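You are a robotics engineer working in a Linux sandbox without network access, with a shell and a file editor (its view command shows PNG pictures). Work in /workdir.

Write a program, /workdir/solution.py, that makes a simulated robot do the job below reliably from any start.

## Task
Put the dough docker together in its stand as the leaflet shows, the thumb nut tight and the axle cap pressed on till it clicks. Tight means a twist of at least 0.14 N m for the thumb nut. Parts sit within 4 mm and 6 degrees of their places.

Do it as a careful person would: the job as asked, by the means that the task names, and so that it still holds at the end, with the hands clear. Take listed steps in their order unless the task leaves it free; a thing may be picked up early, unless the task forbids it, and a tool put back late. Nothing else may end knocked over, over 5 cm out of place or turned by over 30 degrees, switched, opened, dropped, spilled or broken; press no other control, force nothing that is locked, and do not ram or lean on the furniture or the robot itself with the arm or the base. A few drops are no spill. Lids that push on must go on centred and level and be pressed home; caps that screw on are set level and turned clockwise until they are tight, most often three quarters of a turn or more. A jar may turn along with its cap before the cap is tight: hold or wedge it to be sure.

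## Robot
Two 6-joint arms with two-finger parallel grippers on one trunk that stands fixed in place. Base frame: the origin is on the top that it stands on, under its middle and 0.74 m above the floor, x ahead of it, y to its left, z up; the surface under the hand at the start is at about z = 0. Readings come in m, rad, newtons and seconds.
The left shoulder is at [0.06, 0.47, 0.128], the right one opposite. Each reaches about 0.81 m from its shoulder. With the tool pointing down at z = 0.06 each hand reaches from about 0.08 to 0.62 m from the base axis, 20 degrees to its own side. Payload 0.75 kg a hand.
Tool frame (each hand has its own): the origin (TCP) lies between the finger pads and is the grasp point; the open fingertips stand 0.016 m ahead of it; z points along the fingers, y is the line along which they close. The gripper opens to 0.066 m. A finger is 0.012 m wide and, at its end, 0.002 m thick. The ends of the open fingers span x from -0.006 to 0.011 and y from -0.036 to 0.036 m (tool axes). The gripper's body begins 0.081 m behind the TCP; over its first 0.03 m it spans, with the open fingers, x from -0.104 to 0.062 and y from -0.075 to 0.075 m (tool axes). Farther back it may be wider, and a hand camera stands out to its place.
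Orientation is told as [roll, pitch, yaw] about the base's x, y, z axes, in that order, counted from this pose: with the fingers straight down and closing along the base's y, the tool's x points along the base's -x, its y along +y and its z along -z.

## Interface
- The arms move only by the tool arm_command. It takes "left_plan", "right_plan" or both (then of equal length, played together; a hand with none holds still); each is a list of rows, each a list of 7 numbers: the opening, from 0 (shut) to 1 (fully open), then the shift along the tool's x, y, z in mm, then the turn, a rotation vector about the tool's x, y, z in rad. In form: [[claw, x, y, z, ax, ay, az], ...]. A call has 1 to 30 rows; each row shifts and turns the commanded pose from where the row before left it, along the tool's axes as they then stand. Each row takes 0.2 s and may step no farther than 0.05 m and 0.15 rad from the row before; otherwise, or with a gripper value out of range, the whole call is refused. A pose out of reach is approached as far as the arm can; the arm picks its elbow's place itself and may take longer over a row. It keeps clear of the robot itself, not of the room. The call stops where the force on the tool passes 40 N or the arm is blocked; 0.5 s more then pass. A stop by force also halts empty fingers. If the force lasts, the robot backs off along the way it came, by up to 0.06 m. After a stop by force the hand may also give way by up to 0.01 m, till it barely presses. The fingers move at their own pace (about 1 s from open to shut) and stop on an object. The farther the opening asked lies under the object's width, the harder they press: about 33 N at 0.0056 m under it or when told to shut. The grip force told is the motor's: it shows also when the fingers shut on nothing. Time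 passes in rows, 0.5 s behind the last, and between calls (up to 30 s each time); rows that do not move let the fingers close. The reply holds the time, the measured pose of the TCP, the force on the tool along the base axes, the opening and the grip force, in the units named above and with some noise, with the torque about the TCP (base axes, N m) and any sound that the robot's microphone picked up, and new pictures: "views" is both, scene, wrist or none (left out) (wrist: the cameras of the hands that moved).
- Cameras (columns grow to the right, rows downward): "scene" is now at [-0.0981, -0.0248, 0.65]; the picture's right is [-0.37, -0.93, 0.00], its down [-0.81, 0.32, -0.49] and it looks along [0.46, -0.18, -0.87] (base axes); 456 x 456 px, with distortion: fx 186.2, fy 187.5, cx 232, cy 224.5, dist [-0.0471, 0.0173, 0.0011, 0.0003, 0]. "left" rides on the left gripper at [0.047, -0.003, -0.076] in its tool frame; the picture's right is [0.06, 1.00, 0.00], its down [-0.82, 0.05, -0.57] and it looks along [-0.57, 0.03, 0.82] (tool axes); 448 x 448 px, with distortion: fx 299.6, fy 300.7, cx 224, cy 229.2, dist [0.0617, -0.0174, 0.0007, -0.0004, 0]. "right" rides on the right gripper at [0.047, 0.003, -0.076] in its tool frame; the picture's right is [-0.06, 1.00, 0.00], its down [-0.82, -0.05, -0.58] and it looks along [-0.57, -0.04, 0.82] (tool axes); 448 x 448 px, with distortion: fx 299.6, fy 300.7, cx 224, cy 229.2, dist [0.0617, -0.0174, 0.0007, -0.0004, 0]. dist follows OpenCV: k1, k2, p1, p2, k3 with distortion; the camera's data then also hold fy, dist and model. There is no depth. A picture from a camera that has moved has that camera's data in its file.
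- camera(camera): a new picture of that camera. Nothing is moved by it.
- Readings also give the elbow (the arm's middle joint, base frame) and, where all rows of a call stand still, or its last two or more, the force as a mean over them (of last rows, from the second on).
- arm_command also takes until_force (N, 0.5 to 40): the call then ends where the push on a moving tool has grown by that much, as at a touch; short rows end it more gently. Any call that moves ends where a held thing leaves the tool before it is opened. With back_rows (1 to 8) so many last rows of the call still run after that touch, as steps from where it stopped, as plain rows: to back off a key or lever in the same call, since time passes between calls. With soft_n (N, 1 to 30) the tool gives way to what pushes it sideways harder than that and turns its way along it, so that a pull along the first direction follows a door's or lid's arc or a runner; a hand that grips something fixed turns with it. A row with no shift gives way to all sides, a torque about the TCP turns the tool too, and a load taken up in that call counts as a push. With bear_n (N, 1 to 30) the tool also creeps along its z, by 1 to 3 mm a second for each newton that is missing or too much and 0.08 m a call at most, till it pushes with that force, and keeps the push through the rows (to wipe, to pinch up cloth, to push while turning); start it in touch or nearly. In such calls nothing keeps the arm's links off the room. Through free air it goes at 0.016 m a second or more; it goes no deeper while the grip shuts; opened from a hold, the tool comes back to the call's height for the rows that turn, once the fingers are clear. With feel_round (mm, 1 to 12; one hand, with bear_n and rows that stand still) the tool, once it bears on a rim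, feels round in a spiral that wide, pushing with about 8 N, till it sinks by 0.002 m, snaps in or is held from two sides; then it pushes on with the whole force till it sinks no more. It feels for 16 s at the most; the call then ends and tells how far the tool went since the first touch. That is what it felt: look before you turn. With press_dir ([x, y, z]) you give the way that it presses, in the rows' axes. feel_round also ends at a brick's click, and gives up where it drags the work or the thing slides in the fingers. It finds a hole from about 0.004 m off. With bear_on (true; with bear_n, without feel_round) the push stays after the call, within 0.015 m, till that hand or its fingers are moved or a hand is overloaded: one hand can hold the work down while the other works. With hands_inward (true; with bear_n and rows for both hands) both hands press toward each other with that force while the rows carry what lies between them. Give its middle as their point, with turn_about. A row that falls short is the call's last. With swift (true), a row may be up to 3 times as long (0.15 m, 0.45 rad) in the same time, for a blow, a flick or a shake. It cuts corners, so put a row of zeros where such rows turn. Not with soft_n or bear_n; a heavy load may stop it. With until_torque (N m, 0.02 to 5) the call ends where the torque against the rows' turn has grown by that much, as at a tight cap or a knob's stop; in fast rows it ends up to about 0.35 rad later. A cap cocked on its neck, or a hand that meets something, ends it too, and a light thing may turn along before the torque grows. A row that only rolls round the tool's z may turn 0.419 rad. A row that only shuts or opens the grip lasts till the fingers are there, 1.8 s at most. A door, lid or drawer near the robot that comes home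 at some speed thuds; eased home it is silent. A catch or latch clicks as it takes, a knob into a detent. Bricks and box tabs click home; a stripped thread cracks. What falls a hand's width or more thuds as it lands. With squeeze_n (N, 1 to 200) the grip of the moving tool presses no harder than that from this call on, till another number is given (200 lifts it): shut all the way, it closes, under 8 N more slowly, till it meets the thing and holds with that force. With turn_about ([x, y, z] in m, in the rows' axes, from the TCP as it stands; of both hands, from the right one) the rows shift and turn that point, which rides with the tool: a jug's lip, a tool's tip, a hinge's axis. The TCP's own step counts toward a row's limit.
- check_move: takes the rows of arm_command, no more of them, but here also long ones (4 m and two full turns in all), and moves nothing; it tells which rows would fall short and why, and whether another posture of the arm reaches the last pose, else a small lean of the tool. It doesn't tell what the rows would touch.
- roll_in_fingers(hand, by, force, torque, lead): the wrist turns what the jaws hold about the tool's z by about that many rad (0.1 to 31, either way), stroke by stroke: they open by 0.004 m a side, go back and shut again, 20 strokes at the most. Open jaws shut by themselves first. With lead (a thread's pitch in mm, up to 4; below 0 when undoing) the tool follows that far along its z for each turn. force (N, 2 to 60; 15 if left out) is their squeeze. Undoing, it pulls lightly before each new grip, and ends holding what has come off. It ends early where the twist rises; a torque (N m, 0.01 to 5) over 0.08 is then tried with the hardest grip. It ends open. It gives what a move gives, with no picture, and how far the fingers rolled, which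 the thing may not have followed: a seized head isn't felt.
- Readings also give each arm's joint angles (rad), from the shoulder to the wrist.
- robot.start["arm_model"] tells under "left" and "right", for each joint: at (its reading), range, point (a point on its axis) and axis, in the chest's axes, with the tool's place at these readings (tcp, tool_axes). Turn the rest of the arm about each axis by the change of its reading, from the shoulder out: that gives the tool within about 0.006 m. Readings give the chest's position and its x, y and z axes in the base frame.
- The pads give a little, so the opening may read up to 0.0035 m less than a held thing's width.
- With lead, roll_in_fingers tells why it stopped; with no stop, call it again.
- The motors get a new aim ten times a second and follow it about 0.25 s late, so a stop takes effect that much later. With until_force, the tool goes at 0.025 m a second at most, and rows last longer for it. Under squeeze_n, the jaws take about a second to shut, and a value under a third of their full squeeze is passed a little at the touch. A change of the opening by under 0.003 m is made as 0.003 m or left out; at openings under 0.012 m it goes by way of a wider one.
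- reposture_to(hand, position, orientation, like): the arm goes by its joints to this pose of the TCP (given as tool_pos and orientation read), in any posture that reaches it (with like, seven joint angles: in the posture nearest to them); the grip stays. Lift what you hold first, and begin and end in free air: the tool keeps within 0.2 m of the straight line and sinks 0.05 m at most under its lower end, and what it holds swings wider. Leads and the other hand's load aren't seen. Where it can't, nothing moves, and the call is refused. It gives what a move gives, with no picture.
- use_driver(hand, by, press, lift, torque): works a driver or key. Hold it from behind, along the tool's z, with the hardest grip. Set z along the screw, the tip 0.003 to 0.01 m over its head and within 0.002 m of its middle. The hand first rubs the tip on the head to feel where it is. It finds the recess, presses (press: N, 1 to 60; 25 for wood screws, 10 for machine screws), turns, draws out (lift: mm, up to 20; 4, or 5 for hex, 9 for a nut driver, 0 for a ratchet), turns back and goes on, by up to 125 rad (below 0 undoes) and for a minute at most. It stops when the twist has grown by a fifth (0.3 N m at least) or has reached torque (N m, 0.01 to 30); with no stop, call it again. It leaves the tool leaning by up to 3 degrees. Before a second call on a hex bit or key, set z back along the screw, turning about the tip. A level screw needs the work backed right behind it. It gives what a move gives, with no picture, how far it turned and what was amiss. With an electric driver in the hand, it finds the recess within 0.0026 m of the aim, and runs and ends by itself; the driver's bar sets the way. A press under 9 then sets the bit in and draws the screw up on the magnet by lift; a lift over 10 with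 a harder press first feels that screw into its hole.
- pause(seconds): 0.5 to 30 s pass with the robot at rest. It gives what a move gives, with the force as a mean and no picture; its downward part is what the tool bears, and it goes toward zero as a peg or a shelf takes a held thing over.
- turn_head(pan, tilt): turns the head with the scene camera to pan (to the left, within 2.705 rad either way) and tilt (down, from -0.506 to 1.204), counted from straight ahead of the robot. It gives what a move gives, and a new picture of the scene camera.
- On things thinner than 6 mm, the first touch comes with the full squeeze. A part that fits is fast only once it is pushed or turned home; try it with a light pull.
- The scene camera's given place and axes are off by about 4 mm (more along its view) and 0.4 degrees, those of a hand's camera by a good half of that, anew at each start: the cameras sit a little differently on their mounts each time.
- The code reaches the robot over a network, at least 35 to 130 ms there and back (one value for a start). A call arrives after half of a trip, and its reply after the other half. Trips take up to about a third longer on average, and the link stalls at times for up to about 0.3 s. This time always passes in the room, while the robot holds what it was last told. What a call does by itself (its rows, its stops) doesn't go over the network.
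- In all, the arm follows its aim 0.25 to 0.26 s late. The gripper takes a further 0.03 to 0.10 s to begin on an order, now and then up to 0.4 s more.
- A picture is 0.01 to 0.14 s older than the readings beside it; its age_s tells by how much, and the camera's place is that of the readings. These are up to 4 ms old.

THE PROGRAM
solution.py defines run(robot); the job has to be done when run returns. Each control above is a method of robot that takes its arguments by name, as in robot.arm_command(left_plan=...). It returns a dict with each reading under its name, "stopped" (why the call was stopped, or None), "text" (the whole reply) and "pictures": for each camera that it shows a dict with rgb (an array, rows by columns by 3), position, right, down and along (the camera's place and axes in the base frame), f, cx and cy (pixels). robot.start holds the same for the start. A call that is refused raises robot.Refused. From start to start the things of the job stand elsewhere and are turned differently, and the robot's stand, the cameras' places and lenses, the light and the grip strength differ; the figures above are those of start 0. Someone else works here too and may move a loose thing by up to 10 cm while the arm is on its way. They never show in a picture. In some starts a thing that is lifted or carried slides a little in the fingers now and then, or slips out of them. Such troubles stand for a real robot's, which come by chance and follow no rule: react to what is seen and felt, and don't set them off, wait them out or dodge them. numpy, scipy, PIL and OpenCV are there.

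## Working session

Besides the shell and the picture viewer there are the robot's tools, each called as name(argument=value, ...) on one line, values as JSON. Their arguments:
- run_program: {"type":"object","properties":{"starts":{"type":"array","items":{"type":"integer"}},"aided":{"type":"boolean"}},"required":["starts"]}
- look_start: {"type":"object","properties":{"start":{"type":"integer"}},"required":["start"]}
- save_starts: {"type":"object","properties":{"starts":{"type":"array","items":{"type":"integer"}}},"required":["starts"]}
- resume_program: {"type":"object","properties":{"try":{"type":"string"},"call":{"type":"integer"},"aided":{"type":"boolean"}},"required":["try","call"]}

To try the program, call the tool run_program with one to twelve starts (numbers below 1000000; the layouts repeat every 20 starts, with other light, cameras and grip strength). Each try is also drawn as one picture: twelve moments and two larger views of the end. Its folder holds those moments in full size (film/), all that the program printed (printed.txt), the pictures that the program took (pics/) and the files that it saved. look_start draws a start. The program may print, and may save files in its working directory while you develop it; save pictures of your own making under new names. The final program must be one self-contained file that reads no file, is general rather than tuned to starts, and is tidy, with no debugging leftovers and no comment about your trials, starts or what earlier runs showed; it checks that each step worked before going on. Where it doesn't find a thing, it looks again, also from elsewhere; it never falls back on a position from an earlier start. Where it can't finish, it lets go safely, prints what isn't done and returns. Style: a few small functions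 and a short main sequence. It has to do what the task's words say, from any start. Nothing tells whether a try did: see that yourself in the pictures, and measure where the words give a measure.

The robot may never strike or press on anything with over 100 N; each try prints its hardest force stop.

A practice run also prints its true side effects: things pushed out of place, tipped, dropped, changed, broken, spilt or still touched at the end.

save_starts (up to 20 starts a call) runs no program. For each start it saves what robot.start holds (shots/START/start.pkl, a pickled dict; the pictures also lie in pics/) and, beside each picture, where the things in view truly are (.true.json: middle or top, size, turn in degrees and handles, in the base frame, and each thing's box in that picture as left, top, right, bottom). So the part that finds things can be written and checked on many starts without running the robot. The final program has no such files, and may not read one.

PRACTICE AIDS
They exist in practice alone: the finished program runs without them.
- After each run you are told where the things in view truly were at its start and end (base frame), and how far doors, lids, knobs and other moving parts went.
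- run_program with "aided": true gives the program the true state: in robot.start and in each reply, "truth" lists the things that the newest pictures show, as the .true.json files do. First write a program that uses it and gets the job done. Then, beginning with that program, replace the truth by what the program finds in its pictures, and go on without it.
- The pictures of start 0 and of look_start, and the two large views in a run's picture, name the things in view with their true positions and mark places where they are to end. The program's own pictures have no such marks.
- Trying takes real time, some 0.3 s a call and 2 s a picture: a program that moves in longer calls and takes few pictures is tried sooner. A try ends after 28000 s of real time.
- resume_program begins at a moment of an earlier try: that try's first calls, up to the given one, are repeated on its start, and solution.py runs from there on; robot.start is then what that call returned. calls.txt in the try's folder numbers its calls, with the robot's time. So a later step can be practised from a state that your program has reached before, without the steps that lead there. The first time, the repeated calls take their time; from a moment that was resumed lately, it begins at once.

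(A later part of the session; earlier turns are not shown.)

```bash
cd /workdir; cat src/g_job.py src/h_frame.py src/i_hands.py
```

```text
# ---------------------------------------------------------------- the work place

ORDER = ['disc'] + ['wheel', 'spacer'] * 4 + ['wheel', 'disc', 'nut', 'cap']
SPARE_PEG = 0.0675 * X  # from a disc's peg
# Survey views: the point looked at on the board (y toward the arm's side), the hand's height, lean, spin and sway.
SURVEY = [(-0.04, 0.22, 0.21, 0.2, 0.0, 0.0), (-0.04, 0.22, 0.17, 0.0, 1.3, 0.25), (-0.04, 0.22, 0.16, 0.45, 2.6, -0.2),
          (-0.04, 0.22, 0.19, -0.1, -1.3, -0.2), (-0.04, 0.22, 0.16, 0.5, -2.6, 0.2), (0.03, 0.22, 0.16, -0.2, 0.3, 0.0),
          (-0.06, 0.1, 0.22, 0.4, -2.7, 0.0), (-0.05, -0.08, 0.21, 0.3, 0.0, 0.0), (0.04, 0.0, 0.19, 0.25, 1.0, 0.0),
          (-0.07, 0.0, 0.2, 0.4, 2.7, 0.0)]
# Lean, spin and sway of the hand for looking at one point from several sides.
SIDES = [(0.3, 0.0, -0.4), (0.3, 0.0, 0.4), (0.0, 0.0, 0.0), (0.5, 0.0, 0.0), (0.3, 2.6, 0.0), (-0.2, 0.0, 0.35),
         (-0.2, 0.0, -0.35), (0.6, -2.6, 0.3), (0.6, 0.0, 0.5), (-0.4, 0.0, 0.0)]


class Bench:
    """The two arms and what is known of the things in front of them."""

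    def __init__(self, robot):
        self.robot = robot
        self.arms = self.left, self.right = Arm(robot, 'left'), Arm(robot, 'right')
        self.board = self.stand = self.frame = None
        self.loose = []  # kind and pose of each part that lies about
        self.pegs, self.snags = [], []  # places of the board's pegs, and where the fingers have met something
        self.stack = []  # the kinds that are on the axle
        self.last_seen = None  # where a part that is missed was last
        self.round = 0  # counts the failures, so that each new attempt differs

    def other(self, arm):
        return self.right if arm is self.left else self.left

    def by_reach(self, place):
        return sorted(self.arms, key=lambda arm: norm(place - arm.shoulder))

    def on_axle(self, place):
        local = self.frame.inverse() @ place
        return norm(local[:2]) < 0.02 and COLLAR_TOP < local[2] < TIP + 0.025

    def forget(self, pose):
        self.loose, self.last_seen = [part for part in self.loose if part[1] is not pose], pose.p

    def parts(self, without=None):
        """Balls that fill the frame and the parts."""
        found = [np.zeros((0, 4))] + [part_balls(kind, pose) for kind, pose in self.loose if pose is not without]
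        if self.frame and without is not self.frame:
            found.append(frame_balls(self.frame))
            found += [part_balls(kind, self.frame @ Pose(stack_top(self.stack[:i + 1]) * Z)) for i, kind in enumerate(self.stack)]
        return np.vstack(found)

    def obstacles(self, arm, without=None):
        found = [pole_balls(), self.parts(without)] + [balls(peg, 0.004) for peg in self.pegs + self.snags]
        if self.other(arm).load:
            found.append(arm_balls(self.other(arm)))
        if self.board:
            found.append(leaflet_balls(self.board))
        if self.stand:
            found.append(stand_balls(self.stand))
        return np.vstack(found)

    def routes(self, arm, end):
        """Lists of postures to pass on the way to another: none, then higher ones, then random ones."""
        yield []
        ends = [(arm.pose(q), q) for q in (arm.q, end)]
        for height in (0.1, 0.16, 0.22, 0.27, 0.31):
            stops = [arm.joints(pose + (height - pose.p[2]) * Z, q) for pose, q in ends if pose.p[2] < height]
            stops = [q for q in stops if q is not None]
            yield stops
            for share in (0.25, 0.6) * (height > 0.2):
                yield [q + share * (arm.rest() - q) * [0, 1, 1, 0, 0, 0] for q in stops or (arm.q, end)]
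        chance = np.random.default_rng(self.round)
        for _ in range(300):
            yield [np.clip(q + chance.normal(size=6) * 0.3 - 0.2 * np.eye(6)[1], JOINT_LOW, JOINT_HIGH) for q in (arm.q, end)]

    def go(self, arm, end):
        """Takes an arm through free air to a posture, on a way that keeps clear."""
        things = np.vstack([self.obstacles(arm), arm_balls(self.other(arm))])

        def room(q):
            return clearance(arm, q, things, arm.gap, bool(arm.load))

        ends = [(arm.pose(q).p, room(q) - 0.003) for q in (arm.q, end)]
        for stops in self.routes(arm, end):
            legs = list(zip([arm.q] + stops, stops + [end]))
            if all(room(q) > min(0.022, *(own + 0.2 * max(norm(arm.pose(q).p - place) - 0.02, 0) for place, own in ends))
                   for a, b in legs for q in arm.arc(a, b, 0.5)):
                return arm.follow([q for a, b in legs for q in arm.arc(a, b) + [b]][:-1])
        raise Failed(f'there is no free way for the {arm.name} arm')

    def park(self, arm):
        if norm(arm.q - arm.rest()) > 0.1:
            self.go(arm, arm.rest())

    def travel(self, arm, goal):
        """Takes a hand to a pose; the other makes way unless it holds something."""
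        end = arm.joints(goal)
        if end is None:
            raise Failed(f'the {arm.name} arm cannot reach that far')
        if not self.other(arm).load:
            self.park(self.other(arm))
        self.go(arm, end)

    def look_at(self, arm, target, height, lean, spin, sway):
        """A picture of a point, or None if the hand cannot get there."""
        R = arm.downward(target, lean, spin, sway)
        sight, lens = R @ [-0.3, 0, 0.95], R @ arm.mount.p
        goal = Pose(target - lens + sight * (height - target[2] + lens[2]) / sight[2], R)
        q = arm.joints(goal)
        if q is None or clearance(arm, q, self.obstacles(arm)) < 0.022:
            return None
        self.travel(arm, goal)
        return arm.look()

    def look_round(self, arm, target, height, count=3, first=0):
        """Pictures of a point from several sides."""
        if arm.claw < 1:
            arm.grip(FULL_GAP)
        views, sides = [], np.roll(SIDES, -first, 0)
        for more, side in product((0, 0.06, 0.12), sides):
            view = len(views) < count and self.look_at(arm, target, height + more, *side)
            views += [view] * bool(view)
        return views

    def find_board(self):
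        for pan, tilt in ((-0.1, 1.1), (0.3, 0.9), (-0.5, 0.9), (0.0, 0.7)):
            self.board = board_in(View(self.robot.turn_head(pan=pan, tilt=tilt)['pictures']['scene']))
            if self.board:
                return
        raise Failed('the board is not to be seen')

    def survey(self):
        """Calibrates the arms and finds the stand, the frame and the rings."""
        for arm in self.arms:
            self.park(arm)
        self.find_board()
        survey, views = Survey(self.arms), []
        for arm in self.arms:
            known = False
            for x, y, height, lean, spin, sway in SURVEY:
                view = self.look_at(arm, self.board @ [x, y * arm.side, 0.02], height, lean, -spin * arm.side, -sway * arm.side)
                if view and not known:
                    known = find_camera(arm, view)
                    view = View(view.picture, arm)
                if view and known:
                    views.append(view)
                    survey.add(view, self.board)
        survey.adjust(30)
        for view in views:
            view.camera = view.arm.pose(view.q) @ view.arm.mount
        self.loose = [(kind, with_pins(views, Pose(mark)) if kind == 'wheel' else Pose(mark))
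                      for i, (kind, mark) in enumerate(zip(survey.kinds, survey.marks))
                      if sum(i in marks for _, marks, _ in survey.sights) > 1]
        self.pegs = [np.r_[(pose.p + self.board.R @ shift)[:2], BOARD_TOP + 0.011]
                     for kind, pose in self.loose for shift in [0 * X] + [SPARE_PEG] * (kind == 'disc')]
        views = [view for view in views if norm((view.camera.p - self.board.p)[:2]) < 0.22]
        self.stand, self.frame = stand_in(views, self.board), lying_frame_in(views, self.board)
        return survey

    def locate(self, kind, near):
        """Looks closely at a place and notes the part that lies there, if any."""
        views = self.look_round(self.by_reach(near)[0], near, 0.13, first=self.round)
        if len(views) < 2:
            return None
        pose, share = part_in(views, kind, near)
        gaps = [norm(centre_of(kind, pose) - centre_of(*part)) for part in self.loose]
        print(' locate', kind, (near * 1000).round(), desc(pose), 'share %.2f colour %.2f' % (share, coloured(views, kind, pose)), len(views))
        if share < 0.45 or coloured(views, kind, pose) < 0.5 or min(gaps, default=1) < 0.008 or self.on_axle(pose.p):
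            return None
        self.loose.append((kind, pose))
        return pose

    def search(self, kind):
        """Looks over the board and the table round it for a part that is not yet known."""
        start = self.board @ [0.12, -0.22, 0] if self.last_seen is None else np.r_[self.last_seen[:2], BOARD_TOP]
        targets = [self.board @ [x, y, 0] for x in (-0.2, -0.02, 0.16) for y in np.linspace(-0.36, 0.36, 5)]
        tried = []
        for target in [start] + sorted(targets, key=lambda target: norm(target - start)):
            for view in self.look_round(self.by_reach(target)[0], target, 0.2, 1, 2 + self.round):
                things = self.parts()
                for spot in spots(view, kind, BOARD_TOP + HEIGHT[kind], target, 0.16)[:4]:
                    aside = norm(np.cross(things[:, :3] - spot, unit(view.camera.p - spot))) - things[:, 3]
                    if np.all(aside > 0.004 + 0.014 * (kind == 'wheel')) and all(norm(spot - other) > 0.02 for other in tried):
                        tried.append(spot)
                        if self.locate(kind, spot):
                            return
        raise Failed(f'a {kind} is not to be seen')

# ---------------------------------------------------------------- seating the frame

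def frame_grip(bench, arm):
    """The tool's pose on the handle that leaves most room on the whole way into the stand."""
    things, seat, options = bench.obstacles(arm, bench.frame), bench.stand @ SEAT, []
    face = -np.sign(bench.frame.R[2, 0])
    for roll, lean, flip, distance in product((0.0, 0.17), (0.0, 0.15, 0.3, 0.45), (1, -1), (0.09, 0.105)):
        R = turn((roll - np.pi / 2) * face * Y) @ turn(lean * X) @ turn(np.pi * Y) @ turn(flip * np.pi / 2 * Z)
        grip = Pose(on_handle(distance), R) @ Pose([-0.003, 0, -0.008 - 0.014 * roll])
        poses = [frame @ grip for frame in (bench.frame + 0.13 * Z, seat + 0.06 * Z, seat)] + [seat @ grip @ Pose(-0.03 * Z)]
        q = arm.joints(bench.frame @ grip)
        path = None if q is None else arm.chain(q, poses, 0.04)
        if path:
            room = min(clearance(arm, q, things, 0.036) for q in [q] + path)
            options.append((min(room, 0.027) - 0.01 * roll - 0.003 * lean - 0.05 * distance, grip))
    if not options:
        raise Failed('the frame lies out of reach')
    return max(options, key=lambda option: option[0])[1]


def side_views(bench, arm, target, height):
    """Pictures of a point from two or three sides."""
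    views = [bench.look_at(arm, target, height, lean, 0, sway) for lean, sway in ((0.45, -0.4), (0.4, 0.0), (0.3, 0.4))]
    return [view for view in views if view]


def seat_frame(bench):
    arm, watcher = bench.right, bench.left
    grip = frame_grip(bench, arm)
    arm.grip(0.037)
    bench.travel(arm, bench.frame @ grip @ Pose(-0.07 * Z))
    view = arm.look()
    frame, share, count = fit([view], frame_shape, bench.frame, [0.0002, 0.002, 0.002, 0.02, 0.002, 0.002])
    print('grip', desc(grip), 'frame', desc(bench.frame), desc(frame), share, count)
    arm.ease(bench.frame @ grip @ Pose(-0.012 * Z), 0 * Z, 0.01 * (bench.frame @ grip).R[:, 2])
    arm.creep(bench.frame @ grip, 0 * Z, arm.way)
    print('off', desc(grip.inverse() @ bench.frame.inverse() @ arm.pose()))
    arm.grip(0)
    print('gap', arm.gap)
    held = arm.pose().inverse() @ bench.frame
    arm.load = 'frame', held
    arm.move(arm.pose() + 0.03 * Z, 0.01)
    arm.move(arm.pose() + 0.10 * Z)
    seat = bench.stand @ SEAT
    arm.move((seat + 0.06 * Z) @ held.inverse())
    arm.move((seat + 0.028 * Z) @ held.inverse(), 0.008)
    bench.frame = arm.pose() @ held
    views = side_views(bench, watcher, seat @ [0, -0.04, 0.06], 0.25) + [arm.look()]
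    frame, share, count = refit(views, upright_frame, bench.frame, [0.002] * 3 + [0.02] * 3, tries=20)
    print('held', desc(bench.frame), desc(frame), share, count, len(views))
    stand, share, count = fit(views, stand_shape, bench.stand, [0.004, 0.004, 0.0005, 0, 0, 0.04])
    print('stand', desc(bench.stand), desc(stand), share, count)
    held, seat = arm.pose().inverse() @ frame, stand @ SEAT
    arm.ease((seat + 0.015 * Z) @ held.inverse(), held.p, -0.008 * Z)
    print('at', desc(seat.inverse() @ arm.pose() @ held), arm.reply[arm.name + '_ft_force'])
    arm.creep((seat + 0.001 * Z) @ held.inverse(), held.p, arm.way)
    print('at', desc(seat.inverse() @ arm.pose() @ held), arm.reply[arm.name + '_ft_force'])
    arm.release()
    arm.move(arm.pose() @ Pose(-0.03 * Z), 0.01)
    bench.frame, bench.stand = seat, stand
    views = side_views(bench, watcher, seat @ [0, -0.04, 0.06], 0.25)
    frame, share, count = refit(views, upright_frame, bench.frame, [0.002] * 3 + [0.02] * 3, tries=20)
    stand, share2, count2 = fit(views, stand_shape, bench.stand, [0.004, 0.004, 0.0005, 0, 0, 0.04])
    print('seated', desc((stand @ SEAT).inverse() @ frame), share, count, desc(stand), share2)
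    bench.frame, bench.stand = frame, stand


# ---------------------------------------------------------------- taking parts and setting them down

HOLD = {'disc': (0.003, 0, 0.01), 'spacer': (0.003, 0, 0.01), 'wheel': (0.0015, 0, 0.007), 'nut': (0.002, 0, 0.0125), 'cap': (0.003, 0, 0.013)}
RING_LEAN = 0.48  # the hand's camera then looks straight down through the hole
GOOD_LEANS = (0.0, 0.25, RING_LEAN, 0.8)  # a part that is held so can be brought onto the axle


def leaning(yaw, lean=0.0):
    """Axes of a tool that points down and toward a heading, its camera uppermost."""
    return turn(yaw * Z) @ turn((np.pi - lean) * Y) @ turn(np.pi * Z)


def fingertips(gap):
    return np.array([[x, side * (gap / 2 + 0.002), z] for x, z in ((-0.002, 0.0168), (0.009, 0.0174)) for side in (1, -1)])


def above_ground(bench, points):
    return np.min(points[:, 2] - BOARD_TOP * on_board(bench.board, points, 0.005))


def strain(q):
    """How awkward a posture is: near the joints' ends, stretched or with a straight wrist."""
    margins = np.r_[q - JOINT_LOW, JOINT_HIGH - q + [0, 0, 0.25, 0, 0, 0], q[2] - 0.4, abs(q[4]) - 0.2]
    return np.sum(np.clip(0.5 - margins, 0, None) ** 2) + 0.02 * q[3] ** 2


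def best_way(bench, arm, options, gap, without=None):
    """Of some lists of poses, each with a cost, the one that the arm goes through best, or None."""
    things, best = bench.obstacles(arm, without), (np.inf, None)
    for cost, poses in sorted(options, key=lambda option: option[0]):
        q = arm.joints(poses[0]) if cost < best[0] else None
        path = None if q is None else arm.chain(q, poses[1:], 0.03)
        if path is not None and np.all(([q] + path < JOINT_HIGH - 0.04) & ([q] + path > JOINT_LOW + 0.04)):
            room = min(clearance(arm, q, things, gap) for q in [q] + path)
            cost += max(strain(q) for q in [q] + path) + 0.02 * norm(q - arm.q) + 30 * max(0.025 - room, 0)
            best = (cost, poses) if room > 0.002 and cost < best[0] else best
    return best[1]


def opening(kind):
    return 0.065 if kind == 'wheel' else 2 * RADIUS[kind] + 0.012


def grasps(bench, kind, pose):
    """The ways to come down on a part and take it by its rim, each with a cost."""
    centre, hold = centre_of(kind, pose), np.array(HOLD[kind])
    pegged = pose.R[2, 2] > 0.99 and centre[2] - HEIGHT[kind] / 2 > BOARD_TOP + 0.005
    axes = pose.R if kind == 'wheel' else swing(Z, pose.R[:, 2]) @ turn(heading(pose.R[:, 2]) * Z)
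    yaws = np.arange(0, 2 * np.pi - 0.01, np.pi / (5 if kind == 'wheel' else 10))
    for yaw, lean in product(yaws, GOOD_LEANS + tuple(np.arange(0.95, 6.1, 0.15))):
        tool = Pose(centre, axes @ leaning(yaw, lean)) @ Pose(-hold)
        tool = tool + max(0.0015 - above_ground(bench, tool @ fingertips(opening(kind))), 0) * Z
        if tool.R[2, 2] < -0.6 and abs(tool.R[2, 1]) < 0.3 and (tool.inverse() @ centre)[2] < 0.0155:
            cost = 0.8 * abs(lean - RING_LEAN * pegged) if lean in GOOD_LEANS else 2 + abs(wrap(lean))
            yield cost + 2 * abs(tool.R[2, 1]), [tool + 0.05 * Z, tool]


def measure_load(arm, views):
    """Finds how the part lies in the fingers."""
    kind, held = arm.load
    views, shape = [view.in_hand() for view in views], solid(kind) if kind == 'cap' else close_ring(kind)
    near = fit(views, shape, held, [0.001, 0.001, 0.0005, 0.015, 0.015, 0], (4, 2, 1.5, 1))
    far = refit(views, shape, held, [0.002, 0.002, 0.0015, 0.08, 0.08, 0], (8, 4, 2, 1.5, 1), 20)
    arm.load = kind, (far if far[1] > near[1] + 0.15 else near)[0]
    print('  load', desc(held.inverse() @ arm.load[1]), 'share %.2f %.2f' % (near[1], far[1]))


def pick(bench, kind, pose):
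    """Takes a part that lies about. Gives the arm that holds it."""
    options, gap = list(grasps(bench, kind, pose)), opening(kind)
    for arm in bench.by_reach(pose.p):
        way = best_way(bench, arm, options, gap, pose)
        if way:
            break
    else:
        bench.forget(pose)
        bench.snags = []
        raise Failed(f'there is no room to take the {kind}')
    arm.grip(gap)
    bench.travel(arm, way[0])
    view = arm.look()
    bench.forget(pose)
    seen, share, _ = fit([view], solid(kind), pose, [0.001, 0.001, 0.0005, 0, 0, 0])
    print(' pick', kind, arm.name, 'lean %.2f' % np.arccos(-way[1].R[:, 2] @ pose.R[:, 2] * .9999), 'seen %.2f colour %.2f' % (share, coloured([view], kind, seen)), ((seen.p - pose.p) * 1000).round(1))
    if share + 0.3 * coloured([view], kind, seen) < 0.55 or norm(seen.p - pose.p) > 0.003:
        raise Failed(f'the {kind} is not where it was')
    goal = way[1] + (seen.p - pose.p) * [1, 1, 0]
    hold = goal.inverse() @ centre_of(kind, seen)
    arm.ease(goal + 0.012 * Z, hold, -0.008 * Z)
    arm.creep(goal, hold, arm.way)
    if arm.pose().p[2] > goal.p[2] + 0.0015:
        arm.creep(goal, hold, arm.way)
    print('  off', ((arm.pose() @ hold - goal @ hold) * 1000).round(1))
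    if arm.pose().p[2] < goal.p[2] + 0.004:
        arm.grip(0)
    if not 1.6 * RADIUS[kind] < arm.gap < gap - 0.009:
        bench.snags += list(arm.pose() @ fingertips(arm.gap)) * (arm.gap > gap - 0.009)
        raise Failed(f'the fingers have missed the {kind}')
    held = arm.pose().inverse() @ seen
    arm.load = kind, held + -centre_of(kind, held)[1] * Y
    arm.move(arm.pose() + 0.012 * Z, 0.004)
    arm.move(arm.pose() + 0.04 * Z)
    return arm


def put_down(bench, arm):
    """Sets the held part on a free spot of the board: upright if the hand can, else on its side."""
    (kind, held), things, options = arm.load, bench.obstacles(arm), []
    spot = max(bench.board @ (grid(0.05, 0.025) + [0.05, -0.04, 0]),
               key=lambda spot: min(np.min(norm((things[:, :3] - spot)[:, :2])[things[:, 2] < 0.1]), 0.1) - 0.1 * norm(spot - arm.shoulder))
    body = held @ np.vstack([rim(PIN_REACH if kind == 'wheel' else RADIUS[kind], z, 24)[:, :3] for z in (0, -HEIGHT[kind])])
    for yaw, lean in product(np.arange(12) * np.pi / 6, np.arange(-0.9, 0.7, 0.05)):
        tool = Pose(spot, leaning(yaw, lean)) @ Pose(-centre_of(kind, held))
        tool = tool + (0.0008 - above_ground(bench, tool @ np.vstack([body, fingertips(arm.gap)]))) * Z
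        upright = (tool @ held).R[2, 2]
        tilt = np.arccos(np.clip(upright if kind == 'cap' else abs(upright), -1, 1))
        if tilt < 0.3 or abs(tilt - np.pi / 2) < 0.25:
            options.append((3 * min(tilt, 0.7 + abs(tilt - np.pi / 2)), [tool + 0.04 * Z, tool]))
    way = best_way(bench, arm, options, arm.gap + 0.012)
    if not way:
        raise Failed(f'there is no room to set the {kind} down')
    print(' put down', kind, desc(way[1] @ held))
    bench.travel(arm, way[0])
    arm.ease(way[1] + 0.008 * Z, held.p, -0.008 * Z)
    arm.creep(way[1], held.p, arm.way)
    arm.release()
    arm.move(arm.pose() + 0.04 * Z, 0.01)
    bench.last_seen = spot


def fetch(bench, kind):
    """Finds and takes a part, turning it upright on the board first if need be. Gives the arm that holds it."""
    for _ in range(5):
        while sum(other == kind for other, _ in bench.loose) < ORDER[len(bench.stack):].count(kind):
            bench.search(kind)
        poses = [pose for other, pose in bench.loose if other == kind]
        arm = pick(bench, kind, min(poses, key=lambda pose: norm(pose.p - bench.by_reach(pose.p)[0].shoulder)))
        axis = arm.load[1].R[:, 2]
        if -0.1 < np.arctan2(axis[0], -axis[2]) < 0.9:
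            measure_load(arm, [arm.look()])
            return arm
        put_down(bench, arm)
    raise Failed(f'the {kind} cannot be turned upright')
```

```bash
cd /workdir; cat src/j_axle.py src/k_main.py dev/log.py dev/e10.py dev/state.py dev/data.py dev/mk.sh dev/sub.py
```

```text
# ---------------------------------------------------------------- putting parts on the axle

PITCH, THREAD_LENGTH, TIGHT = 0.00125, 0.008, 0.25  # the twist as read includes the wrist's friction


def axle_views(bench, arm, tool, hider):
    """Two pictures of the axle, from both sides of a pose over it, past a point of the tool."""
    sight = tool.R @ (hider - arm.mount.p)
    shadow, aside = sight * [1, 1, 0] * 0.025 / -sight[2], 0.042 * unit(tool.R[:, 0] * [1, 1, 0])
    if norm(arm.pose().p - tool.p) > 0.06 or norm(turn_of(arm.pose().R.T @ tool.R)) > 0.3:
        bench.travel(arm, tool + (0.018 * Z - aside - shadow))
    views = []
    for side in (-1, 1):
        arm.move(tool + (side * aside - shadow), 0.015)
        views.append(arm.look())
    return views


def note_tip(bench, tip):
    """Notes how the frame leans in its stand."""
    seat = bench.stand @ SEAT
    bench.frame = Pose(tip, swing(Z, unit(tip - seat.p)) @ seat.R) @ Pose(-TIP * Z)


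def thread(bench, arm, depth):
    """Brings the hole of the held part onto the axle and slides it down by some depth."""
    def at(height):
        kind, held = arm.load
        return bench.frame @ Pose((TIP + HEIGHT[kind] + height) * Z, spin) @ held.inverse()

    options = []
    for yaw in np.arange(10) * np.pi / 5:
        spin = turn(yaw * Z)
        options.append((0, [at(0.02), at(-depth)]))
    way = best_way(bench, arm, options, arm.gap, bench.frame)
    if not way:
        raise Failed('there is no room to reach the axle')
    spin = (bench.frame.inverse() @ way[0] @ arm.load[1]).R
    for _ in range(5):
        views = axle_views(bench, arm, at(0.012), arm.load[1].p)
        tip, clear = tip_in(views, bench.frame @ (TIP * Z))
        print('  tip', ((tip - bench.stand @ SEAT @ (TIP * Z)) * 1000).round(1), round(clear, 2))
        note_tip(bench, tip)
        measure_load(arm, views)
        mouth = arm.load[1] @ (-HEIGHT[arm.load[0]] * Z)
        arm.ease(at(0.002), mouth, -0.008 * Z)
        before = bench.frame.inverse() @ arm.pose() @ mouth - TIP * Z
        arm.creep(at(-0.009), mouth, arm.way)
        inside = TIP - (bench.frame.inverse() @ arm.pose() @ mouth)[2]
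        print('  before', (before * 1000).round(1), 'inside %.1f' % (inside * 1000))
        if inside > 0.0045:
            return arm.move(arm.pose() + (inside - depth) * bench.frame.R[:, 2], 0.006)
        arm.move(arm.pose() + 0.014 * Z, 0.005)
    raise Failed(f'the {arm.load[0]} does not go onto the axle')


def rise(bench, arm):
    """Opens the fingers and takes them up past the axle's tip."""
    arm.release()
    arm.move(arm.pose() + max(TIP + 0.035 - (bench.frame.inverse() @ arm.pose()).p[2], 0.02) * bench.frame.R[:, 2], 0.012)


def look_down_axle(bench, arm):
    arm.grip(0.05)
    tip = bench.frame @ (TIP * Z)
    way = best_way(bench, arm, [(0, [Pose(tip + 0.04 * Z, leaning(yaw, RING_LEAN))]) for yaw in np.arange(20) * np.pi / 10], 0.05)
    if not way:
        raise Failed('there is no room to look at the axle')
    return axle_views(bench, arm, way[0], 0.01 * Z)


def height_off(bench, arm, kind):
    """How far the newest part on the axle is above its place, or None if it is not to be seen there."""
    views = look_down_axle(bench, arm)
    tip, clear = tip_in(views, bench.frame @ (TIP * Z))
    print('  tip', ((tip - bench.stand @ SEAT @ (TIP * Z)) * 1000).round(1), round(clear, 2))
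    note_tip(bench, tip)
    below = stack_top(bench.stack)
    top = below + HEIGHT[kind]
    fits = [fit(views, lambda eye: rim(RADIUS[kind] - 0.0002, 0, 40), bench.frame @ Pose((top + more) * Z), [0.001, 0.001, 0.002, 0, 0, 0], (3, 2, 1.5))
            for more in (0, 0.004, 0.008)[:3 if kind == 'nut' else 1]]
    pose, share, _ = max(fits, key=lambda result: result[1])
    off = bench.frame.inverse() @ pose.p - top * Z
    under = coloured(views, bench.stack[-1], bench.frame @ Pose(below * Z)) if bench.stack else 0
    print('  on axle', kind, (off * 1000).round(1), 'share %.2f colour %.2f under %.2f' % (share, coloured(views, kind, pose), under))
    if kind == 'wheel':
        return 0 if coloured(views, kind, pose) > 0.5 > under else None
    return off[2] if share + 0.5 * coloured(views, kind, pose) > 0.7 else None


def grip_nut(bench, arm, height):
    """Takes the nut from above, closing along the line on which the frame can rock."""
    seat = bench.stand @ SEAT
    hold = np.array([0.001, 0, 0.014])
    centre = seat @ ((stack_top(ORDER[:-1]) - HEIGHT['nut'] / 2 + height) * Z)
    goals = [Pose(centre, seat.R @ leaning(yaw)) @ Pose(-hold) for yaw in (np.pi / 2, -np.pi / 2)]
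    goal = min(goals, key=lambda goal: abs(arm.inverse(goal)[5]))
    if arm.gap < 0.055:
        arm.grip(0.06)
    if norm(arm.pose().p - goal.p) > 0.02:
        bench.travel(arm, goal + 0.06 * Z)
    else:
        arm.follow(arm.arc(arm.q, np.r_[arm.q[:5], arm.joints(goal)[5]]))
    arm.ease(goal, hold, -0.004 * Z)
    arm.grip(0)
    if abs(arm.gap - 2 * RADIUS['nut'] + 0.002) > 0.003:
        raise Failed('the fingers have missed the nut')


def twist(arm):
    return -arm.pose().R[:, 2] @ arm.reply[arm.name + '_ft_torque']


def screw_nut(bench, arm, height):
    """Turns the nut down in half turns, then tight in small steps."""
    snug = height < 0.001
    for _ in range(24):
        grip_nut(bench, arm, height)
        start = arm.q[5]
        for _ in range(25 * snug):
            arm.send([[0, 0, 0, 0, 0, 0.02], np.zeros(6)])
            print('   step q6 %.3f T %.3f' % (arm.q[5], twist(arm)), arm.gap)
            if twist(arm) > TIGHT:
                return
        step = [0, 0, 0.12 * PITCH * 1000 / (2 * np.pi), 0, 0, 0.12]
        snug = bool(arm.send([step] * int(min(2.9 - arm.q[5], np.pi) / 0.12), until_torque=0.1)['stopped'])
        height = max(height - (arm.q[5] - start) * PITCH / (2 * np.pi), 0)
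        print('  stroke %.2f..%.2f' % (start, arm.q[5]), 'z %.1f' % (arm.pose().p[2] * 1000), 'T %.2f' % twist(arm), 'height %.1f' % (height * 1000), arm.gap)
    raise Failed('the nut does not get tight')


def add_part(bench, kind):
    """Puts the next part on the axle. After a mishap it first looks whether the part is there already."""
    arm = bench.right
    off = height_off(bench, arm, kind) if bench.round else None
    if off is None:
        arm = fetch(bench, kind)
        room = TIP - stack_top(bench.stack)
        thread(bench, arm, room - THREAD_LENGTH if kind == 'nut' else min(0.055 + HEIGHT[kind], room - 0.005))
        rise(bench, arm)
        off = height_off(bench, arm, kind)
    if kind == 'nut' and off is not None:
        screw_nut(bench, bench.right, off)
        rise(bench, bench.right)
        off = height_off(bench, bench.right, kind)
    if off is None or abs(off) > 0.003:
        raise Failed(f'the {kind} is not in its place')
    bench.stack.append(kind)


# ---------------------------------------------------------------- the job

def let_go(bench):
    """Sets down what the hands hold and lifts them clear."""
    for arm in bench.arms:
        try:
            at_axle = bench.frame and bench.on_axle(arm.pose().p)
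            if arm.load and arm.gap > 0.01 and not at_axle:
                put_down(bench, arm)
            elif at_axle:
                rise(bench, arm)
            elif arm.load or arm.pose().p[2] < 0.1:
                bench.last_seen = arm.pose().p
                arm.release()
                arm.move(arm.pose() + 0.04 * Z, 0.01)
        except Failed as mishap:
            print('LET GO FAILED', mishap)


def persist(bench, step, *arguments):
    """Tries a step till it has worked."""
    for bench.round in range(7):
        try:
            return step(bench, *arguments)
        except Failed as mishap:
            print('FAILED', mishap)
            last = mishap
            let_go(bench)
    raise last

import pickle, traceback, base64, time
np.set_printoptions(precision=4, suppress=True, linewidth=200)
class Spy:
    def __init__(s, robot):
        s._r = robot; s.start = robot.start; s.Refused = robot.Refused; s.log = [('start', {}, robot.start)]; s.marks = {}
    def __getattr__(s, name):
        def f(**k):
            r = getattr(s._r, name)(**k); s.log.append((name, k, r))
            if r.get('stopped'): print('  [%d] stopped:' % (len(s.log) - 1), r['stopped'][:100])
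            for l in r['text'].split('\n'):
                if not l.startswith(('left_', 'right_', 'chest', 'head pan', 'time', 'left joints allow', 'right joints allow', 'stops so far')) and l.strip() and l not in (r.get('stopped') or ''):
                    print('  [%d]' % (len(s.log) - 1), l[:150])
            return r
        return f
    def mark(s, name, bench):
        s.marks[name] = (len(s.log) - 1, pack(bench)); print('mark', name, len(s.log) - 1, 't=%.0f' % s.log[-1][2].get('time', 0))
    def save(s, extra=None): pickle.dump((s.log, (s.marks, extra)), open('log.pkl', 'wb'))
def flat(o):
    if isinstance(o, Pose): return ('Pose', o.p.copy(), o.R.copy())
    if isinstance(o, (list, tuple)): return type(o)(flat(x) for x in o)
    if isinstance(o, dict): return {k: flat(v) for k, v in o.items()}
    return o.copy() if isinstance(o, np.ndarray) else o
def unflat(o):
    if isinstance(o, tuple) and len(o) == 3 and isinstance(o[0], str) and o[0] == 'Pose': return Pose(o[1], o[2])
    if isinstance(o, (list, tuple)): return type(o)(unflat(x) for x in o)
    if isinstance(o, dict): return {k: unflat(v) for k, v in o.items()}
    return o
def pack(bench):
    return flat(({k: v for k, v in vars(bench).items() if k not in ('robot', 'arms', 'left', 'right')},
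                 [{k: v for k, v in vars(a).items() if k not in ('robot', 'reply')} for a in bench.arms]))
def unpack(robot, state):
    b, arms = unflat(state); bench = Bench.__new__(Bench); vars(bench).update(b); bench.robot = robot
    bench.arms = bench.left, bench.right = Arm.__new__(Arm), Arm.__new__(Arm)
    for a, d in zip(bench.arms, arms):
        vars(a).update(d); a.robot = robot; a.reply = robot.start
    return bench
STATE = None
def begin(robot):
    robot = Spy(robot)
    return robot, unpack(robot, pickle.loads(base64.b64decode(STATE))) if STATE else Bench(robot)
def desc(p): return '%s %s' % ((p.p * 1000).round(1), np.degrees(turn_of(p.R)).round(1))
def run(robot):
    robot, bench = begin(robot)
    try:
        if not bench.stand:
            s = bench.survey()
            print('survey', s.spread, len(bench.loose), desc(bench.stand), desc(bench.frame))
            for kind in ('nut', 'cap'): bench.search(kind)
            robot.mark('survey', bench)
        if bench.frame.R[2, 2] < 0.5:
            seat_frame(bench)
            robot.mark('frame', bench)
        for kind in ORDER[len(bench.stack):-1]:
            persist(bench, add_part, kind)
            robot.mark('ring%d' % len(bench.stack), bench)
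        arm = fetch(bench, 'cap')
        robot.mark('cap', bench)
    except Exception:
        print(traceback.format_exc()[-600:])
    robot.save()
    print('=' * 2000)
# state.py run mark -> tmp/state.py ; prints the call number
import sys,pickle,base64
log,(marks,_)=pickle.load(open(f'/workdir/runs/{sys.argv[1]}/log.pkl','rb'))
n,st=marks[sys.argv[2]]
open('/workdir/tmp/state.py','w').write('STATE = %r\n'%base64.b64encode(pickle.dumps(st)).decode())
total=sum(1 for l in open(f'/workdir/runs/{sys.argv[1]}/calls.txt') if l.strip()[:1].isdigit())
print('call',n,'of',len(log)-1,'calls.txt has',total)
import sys; sys.path.insert(0,'/workdir/dev')
from S import *
import S, pickle, glob
np.set_printoptions(precision=4, suppress=True, linewidth=200)
def load(run):
    log,extra=pickle.load(open(f'/workdir/runs/{run}/log.pkl','rb')); return log,extra
class Fake:
    def __init__(s,log): s.start=log[0][2]
def truth(log,upto=None):
    T={}
    for n,k,r in log[:upto]:
        for t in r.get('truth',[]): T[(t['name'],)+(tuple(t['centre'][:2]) if t['name'] in('spacer','end disc','pin wheel') else ())]=t
    return list(T.values())
def show(v,k=1,gamma=.7):
    im=((np.clip(v.image,0,255)/255)**gamma*255).astype(np.uint8)
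    return cv2.resize(im,None,fx=k,fy=k,interpolation=cv2.INTER_CUBIC)
def sheet(ims,path,cols=None):
    cols=cols or max(1,min(len(ims),1900//ims[0].shape[1])); ims=[cv2.resize(np.ascontiguousarray(i),ims[0].shape[1::-1]) for i in ims]
    ims=ims+[ims[0]*0]*(-len(ims)%cols)
    cv2.imwrite(path,np.vstack([np.hstack(ims[i:i+cols]) for i in range(0,len(ims),cols)])[...,::-1])
def overlay(v,items,size=380,margin=12,centre=None,half=None,label='',gamma=.7,raw=None,dots=True):
    """items: (shape,pose) pairs; crops round them"""
    P=[]
    for shape,pose in items:
        p,t,tint=visible_outline(v,shape,pose)
        if len(p):
            uv=v.project(pose@p); off,pw=v.edges(uv,v.normals(pose@p,t@pose.R.T),tint,1.5); P.append(np.c_[uv,(np.abs(off)<.8)&(pw>2.4)])
    P=np.vstack(P) if P else np.zeros((0,3))
    if centre is None:
        centre=(P[:,:2].min(0)+P[:,:2].max(0))/2 if len(P) else np.array([224,224.])
    if half is None: half=np.ptp(P[:,:2],axis=0).max()/2+margin if len(P) else 224
    k=size/2/half; A=np.array([[-k,0,size/2+k*centre[0]],[0,-k,size/2+k*centre[1]]])
    if not v.arm: A=np.array([[k,0,size/2-k*centre[0]],[0,k,size/2-k*centre[1]]])
    im=cv2.warpAffine(((np.clip(v.raw if hasattr(v,'raw') else v.image,0,255)/255)**gamma*255).astype(np.uint8),A,(size,size),flags=cv2.INTER_CUBIC)
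    if dots:
        for u,w,g in P: cv2.circle(im,tuple(int(round(x*8)) for x in A@[u,w,1]),9,(0,255,0) if g else (255,0,255),-1,cv2.LINE_AA,3)
    cv2.putText(im,str(label),(3,12),0,.42,(255,255,0))
    return im
def views_of(log,arms=None,lo=0,hi=None):
    arms=arms or {h:Arm(Fake(log),h) for h in ('left','right')}
    for i,(n,k,r) in list(enumerate(log))[lo:hi]:
        for h,a in arms.items():
            if h+'_tool_pos' in r: a.read(r)
            if i and h in r.get('pictures',{}):
                v=View(r['pictures'][h],a); v.raw=r['pictures'][h]['rgb']; v.i=i; yield v
def calibrated(run):
    log,_=load(run); cal,marks,kinds,board=pickle.load(open('/workdir/tmp/cal2.pkl','rb'))[run]
    arms={h:Arm(Fake(log),h) for h in ('left','right')}
    for h,a in arms.items(): a.error,a.mount=cal[h]
    return log,list(views_of(log,arms)),marks,kinds,board
KIND={'end disc':'disc','spacer':'spacer','pin wheel':'wheel'}
def true_views(run):
    """views with cameras calibrated against the true ring places"""
    log,V,marks,kinds,board=calibrated(run)
    T=[(KIND[t['name']],np.r_[t['centre'][:2],t['foot_top_z'][1]]) for t in truth(log) if t['name'] in KIND]
    obs=[]
    for v in V:
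        for k,m in zip(kinds[:11],marks[:11]):
            if norm(m-v.camera.p)<.4 and v.shows(m[None])[0]:
                p,s,c=fit([v],ring(k),Pose(m),[.005]*3+[0]*3,(3,2,1.5))
                P=min((t[1] for t in T),key=lambda t:norm(t-m))
                if s>.6 and c>30 and norm(P-m)<.015: obs.append((v,P,v.project(p.p)))
    for a in {v.arm for v in V}:
        O=[o for o in obs if o[0].arm is a]; W=[v for v in V if v.arm is a]
        def res(x):
            cam={v:a.pose(v.q,x*ERROR_SIZE)@a.mount for v in W}
            return np.r_[x,np.concatenate([v.project(P,cam[v])-uv for v,P,uv in O])/.3]
        a.error=least_squares(res,a.error/ERROR_SIZE,loss='soft_l1',f_scale=3).x*ERROR_SIZE
    return log,list(views_of(log,{v.arm.name:v.arm for v in V}))
def fit_dims(items,make,d,free,reaches=(4,3,2,1.5,1.5)):
    """items: (view,pose); make(d)->shape ; d dict"""
    d=dict(d)
    for reach in reaches:
        J=[];E=[];W=[]
        for v,pose in items:
            eye=pose.inverse()@v.camera.p; rows=make(d)(eye)
            if not len(rows): continue
            ok=v.shows(pose@rows[:,:3])&(norm(rows[:,:3]-eye)<.33)
            if not ok.any(): continue
            P=pose@rows[ok,:3]; uv=v.project(P); n=v.normals(P,rows[ok,3:6]@pose.R.T); off,pw=v.edges(uv,n,rows[ok,6:],reach)
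            cols=[]
            for k in free:
                r2=make({**d,k:d[k]+1e-6})(eye)
                cols.append(((v.project(pose@r2[ok,:3])-uv)*n).sum(1)*1e3 if len(r2)==len(rows) else off*0)
            J.append(np.array(cols).T);E.append(off);W.append(np.clip((pw-1.5)/6,0,1))
        J,E,W=np.vstack(J),np.concatenate(E),np.concatenate(W); st=np.zeros(len(free))
        for sc in reach/np.array([1,2,3,3]):
            w=W/(1+((E-J@st)/sc)**2)**2; st=np.linalg.solve(J.T@(J*w[:,None])+np.eye(len(free))*.5,J.T@(w*E))
        for k,s in zip(free,st): d[k]+=s/1000
    print({k:round(float(d[k])*1000,2) for k in free},'good',((np.abs(E-J@st)<.8)&(W>.15)).mean().round(2))
    return d
exec(open('/workdir/dev/log.py').read())
def bench_at(run,mark):
    log,(marks,_)=load(run); n,st=marks[mark]; return log,unpack(Fake(log),st),n
def run_views(run,mark,lo=0,hi=None):
    log,b,n=bench_at(run,mark); return log,b,list(views_of(log,{'left':b.left,'right':b.right},lo,hi))
#!/bin/bash
# mk.sh [extra files]: builds solution.py and dev/S.py
cd /workdir; cat src/*.py > dev/S.py; cat src/*.py "$@" > solution.py; python3 -c "import ast;ast.parse(open('solution.py').read())" && wc -l solution.py
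def sub(f,a,b):
    f=f if f.startswith('/') else '/workdir/'+f
    s=open(f).read(); assert s.count(a)==1,(f,a,s.count(a)); open(f,'w').write(s.replace(a,b))
```

```bash
cd /workdir; awk '/mark ring11/{f=1} f' runs/022_start22/printed.txt | head -50 | cut -c1-200; sed -n 470,550p runs/022_start22/calls.txt | cut -c1-160
```

```text
mark ring11 470 t=872
 pick nut right lean 0.01 seen 0.70 colour 0.86 [ 0.2  0.  -0. ]
  off [0.2 0.4 0.4]
  load [ 0.  -0.2  0. ] [-0.1 -0.1  0. ] share 0.48 0.59
  tip [-6.9  1.9  0.4] 0.51
  load [ 0.4 -1.4 -1.5] [1.1 0.8 0. ] share 0.49 0.69
  before [-0.5  0.6  2.2] inside 3.8
  tip [-7.   2.3  0.2] 0.56
  load [ 0.1 -0.1 -0.2] [ 0.1 -0.1 -0. ] share 0.79 0.76
  before [0.1 0.2 3.4] inside 3.8
  tip [-6.9  1.8 -0.9] 0.51
  load [-0.  -0.  -0.1] [ 0.  -0.1 -0. ] share 0.53 0.57
  before [0.1 0.4 2. ] inside 9.2
  tip [ 2.1 15.6  0. ] 0.36
  on axle nut [0.2 0.7 0.1] share 0.21 colour 0.38 under 0.36
FAILED the nut is not in its place
  tip [-9.8  1.6 -0.3] 0.48
  on axle nut [-0.2 -0.4  7.1] share 0.71 colour 1.00 under 0.66
  stroke -0.27..2.83 z 203.4 T 0.15 height 6.5 0.0068
  [543] stopped: stopped in row 4 (right hand): the force on the tool passed its limit at 40 N (the readings are from
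FAILED stopped in row 4 (right hand): the force on the tool passed its limit at 40 N (the readings are from after the stop)
  tip [-23.4  -5.2  -3.3] 0.32
  on axle nut [-0.5 -0.2  3.5] share 0.29 colour 0.44 under 0.44
 locate nut [ 80. -13.  26.] [ 91.1 -13.2  33.4] [-3.7 57.8  2.3] share 0.29 colour 0.00 3
FAILED a nut is not to be seen
  tip [-23.  -17.   -0.1] 0.34
  on axle nut [-0.6  0.1 10.7] share 0.55 colour 1.00 under 0.55
FAILED the fingers have missed the nut
  tip [-35.7 -29.3  -3.1] 0.31
  on axle nut [ 0.  -0.3  8. ] share 0.36 colour 0.08 under 0.06
 locate nut [ 34. -20.  26.] [ 33.7 -34.9  54.9] [  32.8   11.5 -132.3] share 0.40 colour 0.76 3
FAILED a nut is not to be seen
  tip [-26.2 -40.5  -5.1] 0.32
  on axle nut [-0.6 -0.  -0.3] share 0.29 colour 0.00 under 0.19
 locate nut [ 34. -20.  26.] [ 39.7 -34.6  55.6] [ 11.7  33.5 -43. ] share 0.40 colour 0.61 3
  [720] left hand out of reach, approached as far as the arm can: row 7 (row 7: the arm would meet the robot's body; short by 0.005 m and 0.035 rad)
FAILED a nut is not to be seen
  tip [-21.2 -46.4  -6.2] 0.35
  on axle nut [ 0.1 -0.2  4.7] share 0.28 colour 0.00 under 0.15
 locate nut [522. 104.  26.] [526.3 111.8  28.8] [-45.   75.2  48.5] share 0.31 colour 0.00 3
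 locate nut [70. 32. 26.] [66.5 32.9 32.7] [-67.9   1.  166.5] share 0.24 colour 0.00 3
 locate nut [54.  2. 26.] [60.1 -0.3 28.8] [ 5.3 63.  -3.2] share 0.24 colour 0.00 3
FAILED a nut is not to be seen
Traceback (most recent call last):
  File "solution.py", line 1469, in run
    persist(bench, add_part, kind)
    ~~~~~~~^^^^^^^^^^^^^^^^^^^^^^^
  File "solution.py", line 1414, in persist
    raise last
  File "solution.py", line 1409, in persist
470 871.9 s arm_command
471 873.5 s arm_command
472 877.9 s arm_command
473 878.6 s arm_command
474 880.0 s arm_command
475 881.6 s arm_command
476 883.1 s arm_command
477 884.5 s arm_command
478 885.8 s arm_command
479 887.6 s arm_command
480 888.8 s arm_command
481 890.5 s arm_command
482 892.0 s arm_command
483 892.8 s arm_command
484 896.6 s arm_command
485 897.9 s arm_command
486 898.7 s arm_command
487 900.8 s arm_command
488 901.6 s arm_command
489 904.3 s arm_command
490 905.8 s arm_command
491 907.6 s arm_command
492 908.9 s arm_command
493 910.5 s arm_command
494 912.5 s arm_command
495 914.0 s arm_command
496 915.4 s arm_command
497 916.1 s arm_command
498 918.3 s arm_command
499 919.0 s arm_command
500 921.7 s arm_command
501 923.3 s arm_command
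502 924.8 s arm_command
503 926.2 s arm_command
504 927.8 s arm_command
505 929.9 s arm_command
506 931.5 s arm_command
507 932.8 s arm_command
508 933.6 s arm_command
509 935.7 s arm_command
510 936.5 s arm_command
511 939.2 s arm_command
512 940.7 s arm_command
513 942.3 s arm_command
514 943.8 s arm_command
515 945.2 s arm_command
516 947.1 s arm_command
517 948.7 s arm_command
518 949.9 s arm_command
519 951.6 s arm_command
520 953.0 s arm_command
521 955.0 s arm_command
522 956.3 s arm_command
523 957.0 s arm_command
524 959.2 s arm_command
525 960.0 s arm_command
526 961.3 s arm_command
527 963.5 s arm_command
528 964.2 s arm_command
529 966.4 s arm_command
530 967.1 s arm_command
531 968.6 s arm_command
532 975.1 s arm_command
533 977.0 s arm_command
534 978.6 s arm_command
535 980.4 s arm_command
536 982.1 s arm_command
537 983.9 s arm_command
538 985.5 s arm_command
539 994.5 s arm_command
540 996.2 s arm_command
541 1002.2 s arm_command
542 1003.8 s arm_command
543 1005.0 s arm_command
544 1006.0 s arm_command
545 1007.3 s arm_command
546 1008.5 s arm_command
547 1012.7 s arm_command
548 1014.1 s arm_command
549 1014.8 s arm_command
550 1017.0 s arm_command
```

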